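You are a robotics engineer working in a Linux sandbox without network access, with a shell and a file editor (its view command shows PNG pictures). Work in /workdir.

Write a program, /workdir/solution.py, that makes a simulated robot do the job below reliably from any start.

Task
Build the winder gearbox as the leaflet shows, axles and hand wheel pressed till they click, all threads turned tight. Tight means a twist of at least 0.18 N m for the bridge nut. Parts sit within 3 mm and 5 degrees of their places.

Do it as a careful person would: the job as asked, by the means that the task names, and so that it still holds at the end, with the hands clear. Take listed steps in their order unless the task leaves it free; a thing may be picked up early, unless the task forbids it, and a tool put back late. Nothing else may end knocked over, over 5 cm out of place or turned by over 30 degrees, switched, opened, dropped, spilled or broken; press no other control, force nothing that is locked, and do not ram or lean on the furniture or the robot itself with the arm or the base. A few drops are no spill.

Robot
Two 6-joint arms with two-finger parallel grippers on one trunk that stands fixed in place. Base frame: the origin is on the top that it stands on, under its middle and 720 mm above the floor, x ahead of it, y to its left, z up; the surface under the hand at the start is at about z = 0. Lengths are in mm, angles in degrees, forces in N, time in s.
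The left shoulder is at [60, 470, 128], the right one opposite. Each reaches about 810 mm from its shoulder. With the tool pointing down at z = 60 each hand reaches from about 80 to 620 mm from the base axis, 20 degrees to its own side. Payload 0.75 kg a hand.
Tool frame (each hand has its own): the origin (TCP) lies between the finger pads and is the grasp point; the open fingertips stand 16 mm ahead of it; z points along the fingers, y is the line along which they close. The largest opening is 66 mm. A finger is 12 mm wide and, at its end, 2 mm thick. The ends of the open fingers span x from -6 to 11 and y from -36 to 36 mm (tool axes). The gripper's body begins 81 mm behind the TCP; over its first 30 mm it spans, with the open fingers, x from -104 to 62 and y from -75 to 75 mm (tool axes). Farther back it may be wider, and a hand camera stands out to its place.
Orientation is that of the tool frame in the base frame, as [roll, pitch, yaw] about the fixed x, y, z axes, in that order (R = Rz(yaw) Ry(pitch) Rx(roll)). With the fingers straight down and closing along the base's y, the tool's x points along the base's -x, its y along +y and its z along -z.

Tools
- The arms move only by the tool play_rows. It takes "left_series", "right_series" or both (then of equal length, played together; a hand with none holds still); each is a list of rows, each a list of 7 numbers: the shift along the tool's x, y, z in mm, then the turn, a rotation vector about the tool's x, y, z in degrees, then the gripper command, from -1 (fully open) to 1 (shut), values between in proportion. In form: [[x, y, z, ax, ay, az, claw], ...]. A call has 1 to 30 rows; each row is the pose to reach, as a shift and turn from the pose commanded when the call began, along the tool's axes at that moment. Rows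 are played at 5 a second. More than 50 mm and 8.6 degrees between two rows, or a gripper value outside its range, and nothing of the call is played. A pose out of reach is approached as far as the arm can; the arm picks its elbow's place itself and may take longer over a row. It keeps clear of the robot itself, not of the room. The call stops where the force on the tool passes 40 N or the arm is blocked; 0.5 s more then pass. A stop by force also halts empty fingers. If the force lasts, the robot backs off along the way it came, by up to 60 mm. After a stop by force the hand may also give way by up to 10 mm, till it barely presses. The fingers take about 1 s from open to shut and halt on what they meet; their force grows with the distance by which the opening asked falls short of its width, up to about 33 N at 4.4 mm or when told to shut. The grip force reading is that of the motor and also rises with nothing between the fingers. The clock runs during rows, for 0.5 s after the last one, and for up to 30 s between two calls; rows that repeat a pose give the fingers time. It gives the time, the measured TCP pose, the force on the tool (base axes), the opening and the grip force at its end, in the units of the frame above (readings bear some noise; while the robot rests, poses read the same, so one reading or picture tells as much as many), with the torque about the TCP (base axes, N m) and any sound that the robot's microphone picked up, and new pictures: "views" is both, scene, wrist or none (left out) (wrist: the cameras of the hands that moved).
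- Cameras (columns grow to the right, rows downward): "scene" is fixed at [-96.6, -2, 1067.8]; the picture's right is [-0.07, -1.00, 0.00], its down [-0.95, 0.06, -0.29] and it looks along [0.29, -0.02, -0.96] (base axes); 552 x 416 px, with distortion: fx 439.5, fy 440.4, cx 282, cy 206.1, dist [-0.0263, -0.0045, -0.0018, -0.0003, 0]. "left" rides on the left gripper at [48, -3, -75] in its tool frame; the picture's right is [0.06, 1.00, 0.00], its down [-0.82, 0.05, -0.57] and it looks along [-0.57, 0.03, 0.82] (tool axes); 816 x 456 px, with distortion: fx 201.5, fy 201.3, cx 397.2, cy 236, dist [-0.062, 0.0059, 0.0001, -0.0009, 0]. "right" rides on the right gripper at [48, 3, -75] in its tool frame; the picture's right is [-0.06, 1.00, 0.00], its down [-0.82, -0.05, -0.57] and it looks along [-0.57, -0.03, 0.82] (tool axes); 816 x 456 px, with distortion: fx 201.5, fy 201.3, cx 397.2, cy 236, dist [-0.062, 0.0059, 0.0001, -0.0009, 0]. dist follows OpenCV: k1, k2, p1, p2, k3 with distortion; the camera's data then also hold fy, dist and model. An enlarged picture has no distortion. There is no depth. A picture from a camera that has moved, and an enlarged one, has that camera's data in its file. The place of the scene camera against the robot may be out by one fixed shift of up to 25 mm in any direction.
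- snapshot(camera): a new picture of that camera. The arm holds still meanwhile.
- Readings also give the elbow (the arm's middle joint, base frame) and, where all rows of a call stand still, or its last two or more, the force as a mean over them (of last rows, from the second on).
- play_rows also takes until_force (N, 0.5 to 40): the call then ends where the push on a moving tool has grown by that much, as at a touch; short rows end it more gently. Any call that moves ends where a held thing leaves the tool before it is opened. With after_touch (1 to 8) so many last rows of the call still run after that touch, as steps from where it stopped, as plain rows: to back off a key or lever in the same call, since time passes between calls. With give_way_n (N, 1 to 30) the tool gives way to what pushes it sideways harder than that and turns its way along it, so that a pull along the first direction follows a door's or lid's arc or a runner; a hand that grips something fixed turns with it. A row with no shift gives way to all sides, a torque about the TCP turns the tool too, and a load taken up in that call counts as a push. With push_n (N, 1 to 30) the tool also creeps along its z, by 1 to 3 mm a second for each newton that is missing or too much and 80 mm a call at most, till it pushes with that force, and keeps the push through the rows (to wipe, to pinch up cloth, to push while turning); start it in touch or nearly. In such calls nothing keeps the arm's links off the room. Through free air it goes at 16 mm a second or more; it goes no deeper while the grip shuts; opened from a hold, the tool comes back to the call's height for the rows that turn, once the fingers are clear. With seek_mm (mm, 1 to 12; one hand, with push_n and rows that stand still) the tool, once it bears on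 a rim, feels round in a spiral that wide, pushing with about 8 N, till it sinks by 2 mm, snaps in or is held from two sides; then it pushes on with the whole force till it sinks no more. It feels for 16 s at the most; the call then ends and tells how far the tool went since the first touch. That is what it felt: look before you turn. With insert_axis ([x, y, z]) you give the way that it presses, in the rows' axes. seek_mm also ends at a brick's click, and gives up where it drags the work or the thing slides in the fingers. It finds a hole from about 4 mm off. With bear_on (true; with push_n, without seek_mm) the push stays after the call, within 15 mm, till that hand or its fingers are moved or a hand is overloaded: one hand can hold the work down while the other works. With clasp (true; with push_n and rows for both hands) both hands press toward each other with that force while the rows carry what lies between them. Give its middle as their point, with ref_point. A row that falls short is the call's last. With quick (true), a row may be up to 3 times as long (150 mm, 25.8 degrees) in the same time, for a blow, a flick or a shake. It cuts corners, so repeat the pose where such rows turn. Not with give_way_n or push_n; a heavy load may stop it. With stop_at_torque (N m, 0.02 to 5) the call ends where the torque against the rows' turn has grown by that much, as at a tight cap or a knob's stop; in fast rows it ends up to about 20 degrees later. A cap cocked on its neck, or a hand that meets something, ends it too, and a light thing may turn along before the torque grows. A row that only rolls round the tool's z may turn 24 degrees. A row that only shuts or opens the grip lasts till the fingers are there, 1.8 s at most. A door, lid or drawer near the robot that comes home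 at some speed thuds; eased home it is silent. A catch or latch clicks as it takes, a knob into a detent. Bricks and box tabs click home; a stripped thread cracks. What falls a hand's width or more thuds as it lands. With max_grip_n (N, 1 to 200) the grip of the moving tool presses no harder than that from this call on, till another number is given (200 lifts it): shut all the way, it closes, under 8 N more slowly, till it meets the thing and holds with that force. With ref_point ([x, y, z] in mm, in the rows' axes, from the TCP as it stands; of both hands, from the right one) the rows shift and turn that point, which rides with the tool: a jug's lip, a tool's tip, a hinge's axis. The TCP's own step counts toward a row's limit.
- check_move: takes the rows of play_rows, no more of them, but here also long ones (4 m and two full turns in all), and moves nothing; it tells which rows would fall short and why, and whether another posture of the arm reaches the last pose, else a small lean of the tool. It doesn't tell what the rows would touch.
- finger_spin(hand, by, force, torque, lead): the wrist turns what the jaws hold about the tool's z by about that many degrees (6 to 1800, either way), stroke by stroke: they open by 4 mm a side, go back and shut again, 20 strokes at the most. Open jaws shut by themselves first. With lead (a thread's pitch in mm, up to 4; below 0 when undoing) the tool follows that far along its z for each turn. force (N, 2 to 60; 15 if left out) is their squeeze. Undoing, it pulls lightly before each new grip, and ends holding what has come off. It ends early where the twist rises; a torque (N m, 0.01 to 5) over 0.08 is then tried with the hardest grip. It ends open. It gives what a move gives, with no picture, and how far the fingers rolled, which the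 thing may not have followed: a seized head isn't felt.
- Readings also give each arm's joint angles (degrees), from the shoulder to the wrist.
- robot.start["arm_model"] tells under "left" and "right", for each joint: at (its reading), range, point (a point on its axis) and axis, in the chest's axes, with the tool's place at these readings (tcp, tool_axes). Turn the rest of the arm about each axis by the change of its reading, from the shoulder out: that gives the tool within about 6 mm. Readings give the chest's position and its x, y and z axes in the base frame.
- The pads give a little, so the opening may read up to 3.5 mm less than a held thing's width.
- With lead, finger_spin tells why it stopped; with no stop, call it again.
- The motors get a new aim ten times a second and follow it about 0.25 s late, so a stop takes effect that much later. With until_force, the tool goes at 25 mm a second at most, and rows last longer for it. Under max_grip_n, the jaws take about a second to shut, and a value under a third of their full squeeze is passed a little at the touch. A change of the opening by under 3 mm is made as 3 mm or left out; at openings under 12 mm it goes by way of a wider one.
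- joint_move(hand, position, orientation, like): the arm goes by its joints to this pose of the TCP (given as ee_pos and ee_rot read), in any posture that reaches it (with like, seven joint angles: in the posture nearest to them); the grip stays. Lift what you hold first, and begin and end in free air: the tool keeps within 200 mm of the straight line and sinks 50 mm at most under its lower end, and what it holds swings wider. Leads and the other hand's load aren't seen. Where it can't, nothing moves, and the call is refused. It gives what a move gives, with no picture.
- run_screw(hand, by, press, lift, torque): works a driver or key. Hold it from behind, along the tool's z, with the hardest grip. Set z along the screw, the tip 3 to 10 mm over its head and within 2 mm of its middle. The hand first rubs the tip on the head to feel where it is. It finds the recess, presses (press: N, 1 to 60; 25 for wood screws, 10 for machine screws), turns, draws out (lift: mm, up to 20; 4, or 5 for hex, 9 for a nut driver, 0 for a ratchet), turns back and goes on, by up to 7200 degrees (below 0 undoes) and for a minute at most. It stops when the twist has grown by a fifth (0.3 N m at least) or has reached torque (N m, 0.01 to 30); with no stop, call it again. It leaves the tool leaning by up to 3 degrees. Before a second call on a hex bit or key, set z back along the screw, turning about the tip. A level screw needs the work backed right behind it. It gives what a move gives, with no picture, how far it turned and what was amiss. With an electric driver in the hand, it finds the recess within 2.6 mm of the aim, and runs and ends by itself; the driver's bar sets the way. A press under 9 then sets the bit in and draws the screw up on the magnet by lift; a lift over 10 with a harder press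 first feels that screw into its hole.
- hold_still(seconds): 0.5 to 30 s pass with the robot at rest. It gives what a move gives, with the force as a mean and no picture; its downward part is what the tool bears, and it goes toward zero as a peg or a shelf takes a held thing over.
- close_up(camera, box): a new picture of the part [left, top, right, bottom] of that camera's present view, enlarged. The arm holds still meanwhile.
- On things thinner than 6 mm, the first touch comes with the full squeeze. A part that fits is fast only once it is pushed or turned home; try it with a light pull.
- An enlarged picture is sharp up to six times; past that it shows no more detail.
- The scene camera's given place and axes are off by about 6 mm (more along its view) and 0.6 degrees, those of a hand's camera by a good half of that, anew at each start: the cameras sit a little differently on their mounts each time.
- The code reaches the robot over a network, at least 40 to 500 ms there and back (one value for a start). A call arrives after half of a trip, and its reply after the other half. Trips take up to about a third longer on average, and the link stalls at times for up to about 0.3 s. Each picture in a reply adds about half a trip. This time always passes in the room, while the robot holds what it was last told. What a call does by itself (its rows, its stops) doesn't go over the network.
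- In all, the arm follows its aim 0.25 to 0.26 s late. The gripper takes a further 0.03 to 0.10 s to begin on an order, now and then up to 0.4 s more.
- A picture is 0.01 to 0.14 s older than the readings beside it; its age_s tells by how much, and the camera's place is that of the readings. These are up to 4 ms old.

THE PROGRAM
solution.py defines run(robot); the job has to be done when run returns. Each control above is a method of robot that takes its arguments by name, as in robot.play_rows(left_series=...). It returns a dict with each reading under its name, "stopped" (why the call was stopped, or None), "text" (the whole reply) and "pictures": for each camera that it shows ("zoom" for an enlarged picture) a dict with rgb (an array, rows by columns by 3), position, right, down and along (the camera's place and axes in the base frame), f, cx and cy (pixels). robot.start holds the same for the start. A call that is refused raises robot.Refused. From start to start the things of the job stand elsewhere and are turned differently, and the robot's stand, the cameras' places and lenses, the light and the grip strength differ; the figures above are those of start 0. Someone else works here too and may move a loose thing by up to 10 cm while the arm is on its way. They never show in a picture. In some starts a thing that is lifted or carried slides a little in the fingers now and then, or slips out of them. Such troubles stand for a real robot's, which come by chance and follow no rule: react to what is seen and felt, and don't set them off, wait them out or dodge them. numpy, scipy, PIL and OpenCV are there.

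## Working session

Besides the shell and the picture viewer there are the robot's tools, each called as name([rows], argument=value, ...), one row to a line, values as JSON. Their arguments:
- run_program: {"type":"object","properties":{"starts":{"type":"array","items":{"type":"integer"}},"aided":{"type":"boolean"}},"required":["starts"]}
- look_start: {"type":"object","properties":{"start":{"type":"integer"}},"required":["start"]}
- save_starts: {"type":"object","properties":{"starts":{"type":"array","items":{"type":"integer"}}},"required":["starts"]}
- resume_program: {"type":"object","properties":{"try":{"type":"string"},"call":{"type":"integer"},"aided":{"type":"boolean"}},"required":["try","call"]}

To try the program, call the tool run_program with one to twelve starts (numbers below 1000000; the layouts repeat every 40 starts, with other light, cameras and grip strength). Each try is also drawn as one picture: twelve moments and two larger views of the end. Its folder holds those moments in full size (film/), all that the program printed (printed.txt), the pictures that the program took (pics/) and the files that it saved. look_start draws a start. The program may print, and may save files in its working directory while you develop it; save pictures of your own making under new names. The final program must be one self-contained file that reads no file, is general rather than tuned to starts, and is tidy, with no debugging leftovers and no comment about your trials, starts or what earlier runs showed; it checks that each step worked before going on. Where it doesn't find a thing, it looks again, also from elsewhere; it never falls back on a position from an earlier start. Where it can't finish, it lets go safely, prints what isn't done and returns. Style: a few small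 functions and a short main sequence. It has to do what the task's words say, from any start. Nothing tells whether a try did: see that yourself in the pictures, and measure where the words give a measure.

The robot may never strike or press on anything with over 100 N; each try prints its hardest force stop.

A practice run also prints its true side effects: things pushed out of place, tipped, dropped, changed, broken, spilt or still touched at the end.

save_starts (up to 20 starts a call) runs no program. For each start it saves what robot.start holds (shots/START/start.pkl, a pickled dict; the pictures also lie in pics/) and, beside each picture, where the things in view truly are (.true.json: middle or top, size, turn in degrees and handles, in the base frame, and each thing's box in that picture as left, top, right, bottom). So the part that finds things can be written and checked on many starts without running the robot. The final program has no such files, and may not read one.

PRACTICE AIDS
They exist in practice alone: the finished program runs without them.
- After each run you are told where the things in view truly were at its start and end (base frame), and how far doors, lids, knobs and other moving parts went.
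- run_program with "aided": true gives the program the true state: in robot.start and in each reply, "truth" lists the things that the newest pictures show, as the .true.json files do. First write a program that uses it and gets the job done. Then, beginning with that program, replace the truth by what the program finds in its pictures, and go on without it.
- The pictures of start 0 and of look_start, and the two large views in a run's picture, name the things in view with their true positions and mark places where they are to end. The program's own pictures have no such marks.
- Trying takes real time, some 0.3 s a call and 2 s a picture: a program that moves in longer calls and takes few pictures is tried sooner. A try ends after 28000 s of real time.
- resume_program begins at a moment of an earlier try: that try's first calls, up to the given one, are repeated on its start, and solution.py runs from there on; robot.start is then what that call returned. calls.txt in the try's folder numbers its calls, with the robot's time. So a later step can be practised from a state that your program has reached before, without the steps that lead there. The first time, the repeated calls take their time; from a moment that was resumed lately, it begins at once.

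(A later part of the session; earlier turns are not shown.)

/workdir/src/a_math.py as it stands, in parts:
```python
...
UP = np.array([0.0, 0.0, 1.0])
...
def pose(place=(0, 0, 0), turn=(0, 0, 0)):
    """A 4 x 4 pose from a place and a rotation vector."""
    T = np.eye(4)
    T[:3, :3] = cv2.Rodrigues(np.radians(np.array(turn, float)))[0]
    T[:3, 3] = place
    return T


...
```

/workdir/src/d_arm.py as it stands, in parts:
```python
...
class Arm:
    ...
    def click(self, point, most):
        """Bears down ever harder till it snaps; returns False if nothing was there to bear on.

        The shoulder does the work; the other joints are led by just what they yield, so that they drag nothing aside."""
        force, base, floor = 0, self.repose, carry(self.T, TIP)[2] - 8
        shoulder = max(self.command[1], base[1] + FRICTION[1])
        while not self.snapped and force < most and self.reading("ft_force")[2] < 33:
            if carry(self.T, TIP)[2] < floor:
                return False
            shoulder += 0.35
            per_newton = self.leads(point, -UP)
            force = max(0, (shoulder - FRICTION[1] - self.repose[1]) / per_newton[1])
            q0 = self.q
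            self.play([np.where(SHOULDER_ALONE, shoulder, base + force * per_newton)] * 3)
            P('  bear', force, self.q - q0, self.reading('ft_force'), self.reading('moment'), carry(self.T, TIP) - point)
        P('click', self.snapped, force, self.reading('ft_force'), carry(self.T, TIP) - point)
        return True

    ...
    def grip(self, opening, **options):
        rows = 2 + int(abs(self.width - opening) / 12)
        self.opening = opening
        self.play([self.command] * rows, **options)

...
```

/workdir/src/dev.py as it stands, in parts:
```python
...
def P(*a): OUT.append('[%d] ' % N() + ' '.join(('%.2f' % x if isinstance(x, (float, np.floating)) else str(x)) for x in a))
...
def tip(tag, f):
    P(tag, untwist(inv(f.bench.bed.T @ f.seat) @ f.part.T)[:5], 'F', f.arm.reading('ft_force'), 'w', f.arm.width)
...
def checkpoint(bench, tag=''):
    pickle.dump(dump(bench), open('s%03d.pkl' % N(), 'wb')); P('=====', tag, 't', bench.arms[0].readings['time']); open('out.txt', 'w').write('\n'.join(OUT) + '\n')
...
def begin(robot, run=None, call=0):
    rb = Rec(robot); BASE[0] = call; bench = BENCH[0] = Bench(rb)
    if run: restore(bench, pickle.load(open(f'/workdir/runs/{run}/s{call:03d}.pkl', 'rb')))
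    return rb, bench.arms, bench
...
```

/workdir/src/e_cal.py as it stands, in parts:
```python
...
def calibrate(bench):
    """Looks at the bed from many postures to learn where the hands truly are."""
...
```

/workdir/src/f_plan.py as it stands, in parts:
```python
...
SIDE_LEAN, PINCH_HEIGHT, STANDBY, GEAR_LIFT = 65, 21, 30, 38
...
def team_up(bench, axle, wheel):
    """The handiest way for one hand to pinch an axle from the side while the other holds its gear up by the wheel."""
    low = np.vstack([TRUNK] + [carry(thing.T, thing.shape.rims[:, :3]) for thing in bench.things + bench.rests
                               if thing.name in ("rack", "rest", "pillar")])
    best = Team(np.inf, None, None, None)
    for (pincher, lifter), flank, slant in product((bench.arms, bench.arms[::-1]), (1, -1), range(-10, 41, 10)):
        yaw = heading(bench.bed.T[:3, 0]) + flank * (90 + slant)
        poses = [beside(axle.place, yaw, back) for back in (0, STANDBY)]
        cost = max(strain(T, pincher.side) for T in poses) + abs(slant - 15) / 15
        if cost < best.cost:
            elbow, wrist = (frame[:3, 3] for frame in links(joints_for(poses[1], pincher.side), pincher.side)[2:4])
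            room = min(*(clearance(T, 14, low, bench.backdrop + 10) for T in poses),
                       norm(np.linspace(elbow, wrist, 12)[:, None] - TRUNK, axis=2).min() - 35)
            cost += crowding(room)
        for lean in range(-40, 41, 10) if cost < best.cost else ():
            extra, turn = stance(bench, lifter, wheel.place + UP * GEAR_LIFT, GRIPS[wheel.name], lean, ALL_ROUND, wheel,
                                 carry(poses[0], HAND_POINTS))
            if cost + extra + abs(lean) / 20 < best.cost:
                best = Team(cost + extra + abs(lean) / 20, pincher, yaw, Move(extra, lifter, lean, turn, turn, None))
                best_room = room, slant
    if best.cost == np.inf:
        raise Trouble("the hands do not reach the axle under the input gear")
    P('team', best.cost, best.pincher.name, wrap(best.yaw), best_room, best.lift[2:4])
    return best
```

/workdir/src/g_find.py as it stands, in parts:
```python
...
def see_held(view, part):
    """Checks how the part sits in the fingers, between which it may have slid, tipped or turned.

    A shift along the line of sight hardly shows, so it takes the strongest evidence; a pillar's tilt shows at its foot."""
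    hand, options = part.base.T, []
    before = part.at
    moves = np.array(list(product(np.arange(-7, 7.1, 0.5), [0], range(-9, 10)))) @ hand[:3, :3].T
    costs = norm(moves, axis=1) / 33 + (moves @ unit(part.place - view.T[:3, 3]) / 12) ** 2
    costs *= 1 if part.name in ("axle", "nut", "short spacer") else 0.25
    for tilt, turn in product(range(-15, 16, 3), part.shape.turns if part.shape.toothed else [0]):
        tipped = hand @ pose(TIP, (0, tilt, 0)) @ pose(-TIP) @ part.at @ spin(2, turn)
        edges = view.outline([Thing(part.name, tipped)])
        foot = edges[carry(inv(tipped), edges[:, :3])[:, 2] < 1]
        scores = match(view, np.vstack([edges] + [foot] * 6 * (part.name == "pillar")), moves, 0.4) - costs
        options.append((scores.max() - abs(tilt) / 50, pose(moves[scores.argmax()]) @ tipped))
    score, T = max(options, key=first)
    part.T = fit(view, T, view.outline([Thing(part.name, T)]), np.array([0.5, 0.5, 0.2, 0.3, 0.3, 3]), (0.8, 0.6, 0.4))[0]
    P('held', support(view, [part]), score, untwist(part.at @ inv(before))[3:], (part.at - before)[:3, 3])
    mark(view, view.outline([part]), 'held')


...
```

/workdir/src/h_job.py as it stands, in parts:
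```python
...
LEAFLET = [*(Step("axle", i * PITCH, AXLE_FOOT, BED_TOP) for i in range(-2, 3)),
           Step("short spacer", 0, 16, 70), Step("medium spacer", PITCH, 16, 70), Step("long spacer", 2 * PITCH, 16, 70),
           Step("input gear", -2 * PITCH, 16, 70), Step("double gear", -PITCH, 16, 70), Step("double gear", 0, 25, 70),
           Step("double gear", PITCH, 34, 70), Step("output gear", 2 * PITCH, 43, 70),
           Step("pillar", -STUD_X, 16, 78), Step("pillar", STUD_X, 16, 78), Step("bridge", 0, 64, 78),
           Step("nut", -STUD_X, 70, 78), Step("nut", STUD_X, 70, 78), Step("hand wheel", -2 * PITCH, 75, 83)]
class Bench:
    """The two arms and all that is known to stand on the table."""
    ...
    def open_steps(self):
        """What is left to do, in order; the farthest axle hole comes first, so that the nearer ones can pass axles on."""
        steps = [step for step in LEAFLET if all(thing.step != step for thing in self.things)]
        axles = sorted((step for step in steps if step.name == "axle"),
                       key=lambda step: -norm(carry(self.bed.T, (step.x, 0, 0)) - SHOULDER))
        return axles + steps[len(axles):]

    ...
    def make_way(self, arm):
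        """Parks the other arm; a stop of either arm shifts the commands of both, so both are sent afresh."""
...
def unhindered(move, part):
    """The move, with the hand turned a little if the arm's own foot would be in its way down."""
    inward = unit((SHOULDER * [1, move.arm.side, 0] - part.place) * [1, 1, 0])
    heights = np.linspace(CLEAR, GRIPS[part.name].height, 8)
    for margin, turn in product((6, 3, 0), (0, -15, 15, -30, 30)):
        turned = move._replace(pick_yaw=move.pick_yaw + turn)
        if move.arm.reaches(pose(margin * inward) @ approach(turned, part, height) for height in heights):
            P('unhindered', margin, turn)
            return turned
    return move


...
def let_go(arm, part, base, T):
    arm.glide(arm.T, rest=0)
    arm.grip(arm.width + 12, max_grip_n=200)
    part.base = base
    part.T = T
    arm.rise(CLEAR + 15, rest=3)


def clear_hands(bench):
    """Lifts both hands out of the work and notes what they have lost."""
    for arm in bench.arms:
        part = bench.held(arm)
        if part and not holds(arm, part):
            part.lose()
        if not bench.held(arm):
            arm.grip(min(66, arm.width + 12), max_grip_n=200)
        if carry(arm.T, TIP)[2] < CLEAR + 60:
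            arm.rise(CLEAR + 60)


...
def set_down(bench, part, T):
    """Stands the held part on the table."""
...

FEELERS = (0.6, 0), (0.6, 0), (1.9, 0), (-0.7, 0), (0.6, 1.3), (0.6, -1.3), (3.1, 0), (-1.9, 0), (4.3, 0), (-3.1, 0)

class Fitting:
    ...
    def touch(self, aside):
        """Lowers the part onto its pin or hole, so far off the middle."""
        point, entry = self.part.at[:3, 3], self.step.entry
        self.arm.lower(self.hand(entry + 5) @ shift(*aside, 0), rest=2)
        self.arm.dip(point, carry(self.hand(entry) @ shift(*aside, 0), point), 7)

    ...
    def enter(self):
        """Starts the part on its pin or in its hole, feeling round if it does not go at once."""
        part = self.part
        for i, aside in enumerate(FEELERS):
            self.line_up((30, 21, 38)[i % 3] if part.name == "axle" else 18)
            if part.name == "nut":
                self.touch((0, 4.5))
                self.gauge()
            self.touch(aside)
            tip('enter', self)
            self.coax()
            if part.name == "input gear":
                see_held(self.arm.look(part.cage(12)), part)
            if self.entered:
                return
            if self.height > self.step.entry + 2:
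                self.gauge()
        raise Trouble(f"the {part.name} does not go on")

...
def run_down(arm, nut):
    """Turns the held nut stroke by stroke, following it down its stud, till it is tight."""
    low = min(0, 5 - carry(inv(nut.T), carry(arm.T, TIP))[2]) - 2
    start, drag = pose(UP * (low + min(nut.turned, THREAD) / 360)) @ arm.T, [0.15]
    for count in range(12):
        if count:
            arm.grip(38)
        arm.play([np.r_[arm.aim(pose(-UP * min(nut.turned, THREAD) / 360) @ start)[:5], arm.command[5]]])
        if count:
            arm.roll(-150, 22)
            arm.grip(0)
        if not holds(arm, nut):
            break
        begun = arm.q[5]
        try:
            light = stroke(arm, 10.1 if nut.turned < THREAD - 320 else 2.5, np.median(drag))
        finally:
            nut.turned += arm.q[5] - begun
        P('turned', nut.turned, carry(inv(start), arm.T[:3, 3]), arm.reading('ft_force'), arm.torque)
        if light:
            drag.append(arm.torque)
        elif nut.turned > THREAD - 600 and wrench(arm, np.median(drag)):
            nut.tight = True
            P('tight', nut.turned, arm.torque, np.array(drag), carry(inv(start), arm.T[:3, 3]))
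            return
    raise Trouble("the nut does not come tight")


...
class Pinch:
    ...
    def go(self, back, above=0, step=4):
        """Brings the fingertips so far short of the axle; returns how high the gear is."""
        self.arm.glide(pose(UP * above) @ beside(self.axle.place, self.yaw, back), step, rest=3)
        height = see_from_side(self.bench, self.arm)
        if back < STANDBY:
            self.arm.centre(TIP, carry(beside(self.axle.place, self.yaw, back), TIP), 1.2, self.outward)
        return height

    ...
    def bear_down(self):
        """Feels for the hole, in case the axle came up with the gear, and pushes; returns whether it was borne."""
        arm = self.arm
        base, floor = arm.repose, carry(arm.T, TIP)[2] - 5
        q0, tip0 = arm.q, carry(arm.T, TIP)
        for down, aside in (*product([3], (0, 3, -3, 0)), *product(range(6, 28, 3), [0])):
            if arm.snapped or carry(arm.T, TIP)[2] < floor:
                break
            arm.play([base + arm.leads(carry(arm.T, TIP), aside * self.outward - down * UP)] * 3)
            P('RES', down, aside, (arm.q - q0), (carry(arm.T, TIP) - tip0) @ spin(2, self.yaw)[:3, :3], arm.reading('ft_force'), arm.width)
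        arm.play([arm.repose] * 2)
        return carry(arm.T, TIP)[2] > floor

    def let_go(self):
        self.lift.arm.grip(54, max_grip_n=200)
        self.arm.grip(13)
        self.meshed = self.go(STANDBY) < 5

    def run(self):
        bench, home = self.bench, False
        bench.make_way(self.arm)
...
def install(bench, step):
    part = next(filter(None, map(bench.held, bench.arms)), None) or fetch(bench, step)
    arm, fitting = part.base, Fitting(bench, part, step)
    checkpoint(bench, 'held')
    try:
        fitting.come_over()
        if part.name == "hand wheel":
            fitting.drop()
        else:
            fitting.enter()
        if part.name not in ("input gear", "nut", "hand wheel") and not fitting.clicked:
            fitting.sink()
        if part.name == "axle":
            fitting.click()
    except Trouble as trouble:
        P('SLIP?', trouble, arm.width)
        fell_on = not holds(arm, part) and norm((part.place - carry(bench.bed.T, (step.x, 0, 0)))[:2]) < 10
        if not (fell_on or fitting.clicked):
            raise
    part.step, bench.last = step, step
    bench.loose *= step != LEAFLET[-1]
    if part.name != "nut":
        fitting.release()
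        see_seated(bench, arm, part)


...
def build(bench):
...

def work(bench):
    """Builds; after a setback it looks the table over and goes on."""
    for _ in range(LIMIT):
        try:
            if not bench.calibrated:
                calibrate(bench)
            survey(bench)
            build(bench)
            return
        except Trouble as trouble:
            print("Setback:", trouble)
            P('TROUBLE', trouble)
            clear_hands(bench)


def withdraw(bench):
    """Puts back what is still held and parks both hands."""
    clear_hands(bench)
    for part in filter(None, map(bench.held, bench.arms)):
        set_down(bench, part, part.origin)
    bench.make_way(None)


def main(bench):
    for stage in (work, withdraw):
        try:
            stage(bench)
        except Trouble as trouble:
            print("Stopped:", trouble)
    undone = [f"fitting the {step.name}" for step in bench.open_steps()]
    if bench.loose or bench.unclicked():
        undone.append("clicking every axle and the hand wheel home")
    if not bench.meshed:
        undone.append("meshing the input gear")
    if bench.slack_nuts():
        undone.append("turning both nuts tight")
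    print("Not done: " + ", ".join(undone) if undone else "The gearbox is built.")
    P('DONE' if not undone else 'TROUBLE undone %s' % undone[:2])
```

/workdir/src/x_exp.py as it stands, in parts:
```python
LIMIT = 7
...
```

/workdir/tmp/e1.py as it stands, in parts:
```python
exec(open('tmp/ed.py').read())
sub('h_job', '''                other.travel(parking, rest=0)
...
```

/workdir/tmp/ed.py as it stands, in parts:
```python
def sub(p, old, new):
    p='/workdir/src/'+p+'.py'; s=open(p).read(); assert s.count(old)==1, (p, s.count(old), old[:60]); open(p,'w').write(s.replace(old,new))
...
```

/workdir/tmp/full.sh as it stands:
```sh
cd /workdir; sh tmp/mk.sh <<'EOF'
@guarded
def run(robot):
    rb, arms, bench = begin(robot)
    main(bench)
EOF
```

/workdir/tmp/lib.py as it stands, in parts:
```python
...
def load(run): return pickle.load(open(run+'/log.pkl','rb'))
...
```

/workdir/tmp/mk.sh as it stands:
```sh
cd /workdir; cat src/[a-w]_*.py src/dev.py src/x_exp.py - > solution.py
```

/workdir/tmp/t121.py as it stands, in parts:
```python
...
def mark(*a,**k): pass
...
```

```bash
cd /workdir && python3 - <<'EOF'
import pickle
L=pickle.load(open('runs/086_start24/log.pkl','rb'))
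for i in range(628,636):
    n,k,r=L[i]
    print(i,n,len(k.get('right_series',[])),[l[:300] for l in r['text'].split('\n') if not l.startswith(('left_','chest','right_f','right_m','right_g','right_el'))])
EOF
awk -F'[][]' '($2>=655 && $2<=760)' runs/086_start18/out.txt | grep -v "  centre\|  bear\|  fit" | cut -c1-200
```

```text
628 play_rows 15 ['time: 1709.2', 'right_ee_pos: [211.7, -440.4, 116.7]', 'right_ee_rot: [-177.2, 1.3, -159.4]', 'right_joint angles: [14.4, -38.3, 0.0, 144.6, -2.8, 72.2, -5.4]', "right joints allow a turn about the tool's z of: [180.0, -170.0]"]
629 check_move 8 ['every row is in reach']
630 close_up 0 ['3.37 times; it has an f, cx and cy of its own']
631 play_rows 8 ['time: 1713.0', 'right_ee_pos: [203.2, -444.1, 40.9]', 'right_ee_rot: [-178.0, 0.6, -158.7]', 'right_joint angles: [12.8, -30.3, 0.0, 156.4, -2.3, 53.0, -7.1]', "right joints allow a turn about the tool's z of: [30.0, 0.0]"]
632 close_up 0 ['3.06 times; it has an f, cx and cy of its own']
633 play_rows 4 ['time: 1714.7', 'right_ee_pos: [203.2, -443.9, 37.2]', 'right_ee_rot: [-178.1, 0.4, -158.7]', 'right_joint angles: [12.8, -29.5, 0.0, 156.7, -2.3, 52.1, -7.2]', "right hand out of reach, approached as far as the arm can: row 1 (row 1: the arm would meet the robot's body; short by 4.0 mm and 0.0 degrees)", "right joints allow a turn about the tool's z of: [20.0, 0.0]"]
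634 play_rows 0 ['time: 1716.3', 'right_ee_pos: [203.0, -443.9, 37.0]', 'right_ee_rot: [-178.1, 0.4, -158.7]', 'right_joint angles: [12.8, -29.4, 0.0, 156.8, -2.3, 52.1, -7.2]', "left joints allow a turn about the tool's z of: [170.0, -170.0]"]
635 play_rows 3 ['time: 1718.0', 'right_ee_pos: [202.6, -444.2, 36.4]', 'right_ee_rot: [-178.1, 0.3, -158.7]', 'right_joint angles: [12.8, -29.4, 0.0, 156.8, -2.3, 52.0, -7.2]', "right joints allow a turn about the tool's z of: [20.0, 0.0]"]
[659] gripped 25.10 [0.09 2.73 6.46]
[661] ===== held t 1791.20
[664] held 0.78 0.78 [-0.01 -0.01  0.65] [ 0.35 -0.05 -0.04]
[664]   bed 0.87
[667] gauge [3.92 0.45 9.07 0.18 0.44] F [-5.3, 6.3, 9.4] w 25.10
[670] enter [-0.24  0.16  6.01  1.09  0.52] F [-5.2, 6.2, 5.9] w 24.90
[670] ===== tighten t 1806.90
[672] turned 141.95 [ 0.01 -0.5  -3.68] [-2.0, 1.1, 1.7] 0.16
[678] turned 441.23 [-1.88  1.78 -2.19] [-4.7, 6.0, -0.7] 0.12
[684] turned 740.80 [-1.63  1.71 -1.08] [3.2, -3.8, 0.4] 0.14
[690] turned 1040.23 [-1.23  1.38 -0.05] [0.1, -0.8, 0.9] 0.11
[696] turned 1339.70 [-1.47  1.35  0.74] [1.7, -3.9, 0.6] 0.13
[702] turned 1639.21 [-1.67  1.84  1.52] [0.5, -0.8, 0.9] 0.13
[708] turned 1938.65 [-1.5   1.71  2.33] [2.4, -3.5, 1.5] 0.11
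[716] turned 2232.37 [-2.98  2.26  3.08] [-2.5, 2.3, -0.2] 0.39
[727] STOP stopped in row 1 (left hand): the held thing left the tool; the commanded pose is now the measured one
[731]   bed 0.59
[731] seated 0.84
[731] TROUBLE stopped in row 1 (left hand): the held thing left the tool; the commanded pose is now the measured one
[758] found rack 0.65 [412.16 261.65   0.  ] -91.00
[758] found hand wheel 0.62 [ 194.08 -265.42    0.  ] 0.00
[758] found nut 0.60 [108.42 188.43   0.  ] 0.00
[758] ===== tighten t 2057.30
```

```bash
cd /workdir && cat tmp/ed.py && python3 - <<'EOF'
exec(open('tmp/ed.py').read())
sub('h_job', '''    def let_go(self):
        self.lift.arm.grip(54, max_grip_n=200)
        self.arm.grip(13)
        self.meshed = self.go(STANDBY) < 5
''', '''    def let_go(self):
        """Draws back with the fingers so close that the gear's teeth cannot drop between them and hook on."""
        self.arm.grip(10)
        self.lift.arm.grip(54, max_grip_n=200)
        self.meshed = self.go(STANDBY) < 5
        self.arm.grip(13)
''')
sub('h_job', "pose(margin * inward) @ approach", "pose(margin * (inward - UP)) @ approach")
sub('h_job', "FEELERS = (0.6, 0), (0.6, 0), (1.9, 0), (-0.7, 0), (0.6, 1.3), (0.6, -1.3), (3.1, 0), (-1.9, 0), (4.3, 0), (-3.1, 0)",
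 "FEELERS = np.array([(0, 0), (0, 0), (-1, 0), (1, 0), (0, 1), (0, -1), (-2, 0), (2, 0), (-3, 0), (3, 0)]) * 1.25")
sub('h_job', "            self.touch(aside)\n", "            self.touch(aside + (0.15 if part.name == \"axle\" else 0.6, 0))\n")
sub('h_job', '''def work(bench):
    """Builds; after a setback it looks the table over and goes on."""
    for _ in range(LIMIT):
        try:
            if not bench.calibrated:
                calibrate(bench)
''', '''def put_back(bench):
    for part in filter(None, map(bench.held, bench.arms)):
        set_down(bench, part, part.origin)


def work(bench):
    """Builds; after a setback it looks the table over and goes on."""
    for _ in range(LIMIT):
        try:
            if not bench.calibrated:
                calibrate(bench)
            if LEAFLET[0] not in bench.open_steps():
                put_back(bench)
''')
sub('h_job', '''    clear_hands(bench)
    for part in filter(None, map(bench.held, bench.arms)):
        set_down(bench, part, part.origin)
    bench.make_way(None)''', '''    clear_hands(bench)
    put_back(bench)
    bench.make_way(None)''')
EOF
grep -n "put_back" -A3 src/h_job.py | head -40
```

```text
def sub(p, old, new):
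    p='/workdir/src/'+p+'.py'; s=open(p).read(); assert s.count(old)==1, (p, s.count(old), old[:60]); open(p,'w').write(s.replace(old,new))
def cut(p, a, b, new):
    p='/workdir/src/'+p+'.py'; s=open(p).read(); i=s.index(a); j=s.index(b,i+1) if b else len(s); open(p,'w').write(s[:i]+new+s[j:])
568:def put_back(bench):
569-    for part in filter(None, map(bench.held, bench.arms)):
570-        set_down(bench, part, part.origin)
571-
--
580:                put_back(bench)
581-            survey(bench)
582-            build(bench)
583-            return
--
593:    put_back(bench)
594-    bench.make_way(None)
595-
596-
```

```bash
cd /workdir && python3 - <<'EOF'
exec(open('tmp/ed.py').read())
sub('h_job', '''def put_back(bench):
    for part in filter(None, map(bench.held, bench.arms)):
        set_down(bench, part, part.origin)
''', '''def put_back(bench, but=None):
    for part in filter(None, map(bench.held, bench.arms)):
        if part.name != but:
            set_down(bench, part, part.origin)
''')
sub('h_job', '''            if LEAFLET[0] not in bench.open_steps():
                put_back(bench)
''', '''            put_back(bench, but="axle")
''')
EOF
sh tmp/mk.sh <<'EOF'
@guarded
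def run(robot):
    rb, arms, bench = begin(robot, '086_start24', 1017)
    build(bench)
    withdraw(bench)
EOF
python3 tmp/lint.py | grep -v "unused local"
```

```text
undefined top above
unused: ['main', 'os', 'run', 'say', 'snap', 'time', 'truths']
unused attrs: []
unknown attrs: ['__dict__', '_getframe', '_replace', 'as_euler', 'as_rotvec', 'bevel', 'co_name', 'cost', 'entry', 'f_code', 'foot', 'format_exc', 'goal', 'lean', 'lstsq', 'normal', 'pick_yaw', 'pincher', 'place_yaw', 'points', 'setter', 'solve', 'teeth', 'top', 'uv', 'write', 'x', 'z']
```

resume_program(try="086_start24", call=1017, aided=true)

```text
start 24: the program ran to its end; ended at 2787 s after 118 calls; force stops 0; side effects: none; picture: runs/087_start24/film.png
truly, at the start (base frame, mm): gearbox bed middle [208.0, -175.0, 39.0], turned -100.0 degrees; short spacer middle [223.0, 193.0, 4.0], turned 129.0 degrees; medium spacer middle [98.0, -79.0, 9.0], turned 26.0 degrees; long spacer middle [309.0, 141.0, 13.0], turned 91.0 degrees; input gear middle [360.0, -408.0, 34.0], turned 45.0 degrees; double gear middle [201.0, -441.0, 9.0], turned 14.0 degrees; double gear middle [315.0, -318.0, 9.0], turned 13.0 degrees; double gear middle [179.0, -595.0, 9.0], turned -77.0 degrees; output gear middle [385.0, -589.0, 10.0], turned 132.0 degrees; pillar middle [300.0, 211.0, 24.0], turned 128.0 degrees; pillar middle [238.0, 99.0, 24.0], turned -142.0 degrees; gearbox bridge middle [389.0, -95.0, 15.0], turned -86.0 degrees; gear axle middle [386.0, 225.0, 38.0], turned -87.0 degrees; gear axle middle [388.0, 187.0, 38.0], turned -87.0 degrees; gear axle middle [390.0, 149.0, 38.0], turned -87.0 degrees; gear axle middle [391.0, 111.0, 38.0], turned -87.0 degrees
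truly, at the end (base frame, mm): gearbox bed middle [206.0, -177.0, 39.0], turned -100.0 degrees; short spacer middle [206.0, -177.0, 20.0], turned 114.0 degrees; medium spacer middle [200.0, -213.0, 25.0], turned 102.0 degrees; long spacer middle [193.0, -248.0, 29.0], turned 75.0 degrees; input gear middle [219.0, -105.0, 50.0], turned 53.0 degrees; double gear middle [200.0, -213.0, 42.0], turned 53.0 degrees; double gear middle [212.0, -141.0, 25.0], turned 63.0 degrees; double gear middle [206.0, -177.0, 33.0], turned -46.0 degrees; output gear middle [193.0, -249.0, 53.0], turned -27.0 degrees; pillar middle [225.0, -64.0, 40.0], turned 103.0 degrees; pillar middle [186.0, -291.0, 40.0], turned -151.0 degrees; gearbox bridge middle [205.0, -177.0, 67.0], turned -100.0 degrees; gear axle middle [200.0, -213.0, 38.0], turned -106.0 degrees; gear axle middle [206.0, -177.0, 38.0], turned -115.0 degrees; gear axle middle [212.0, -141.0, 38.0], turned -117.0 degrees; gear axle middle [219.0, -105.0, 38.0], turned -140.0 degrees
```

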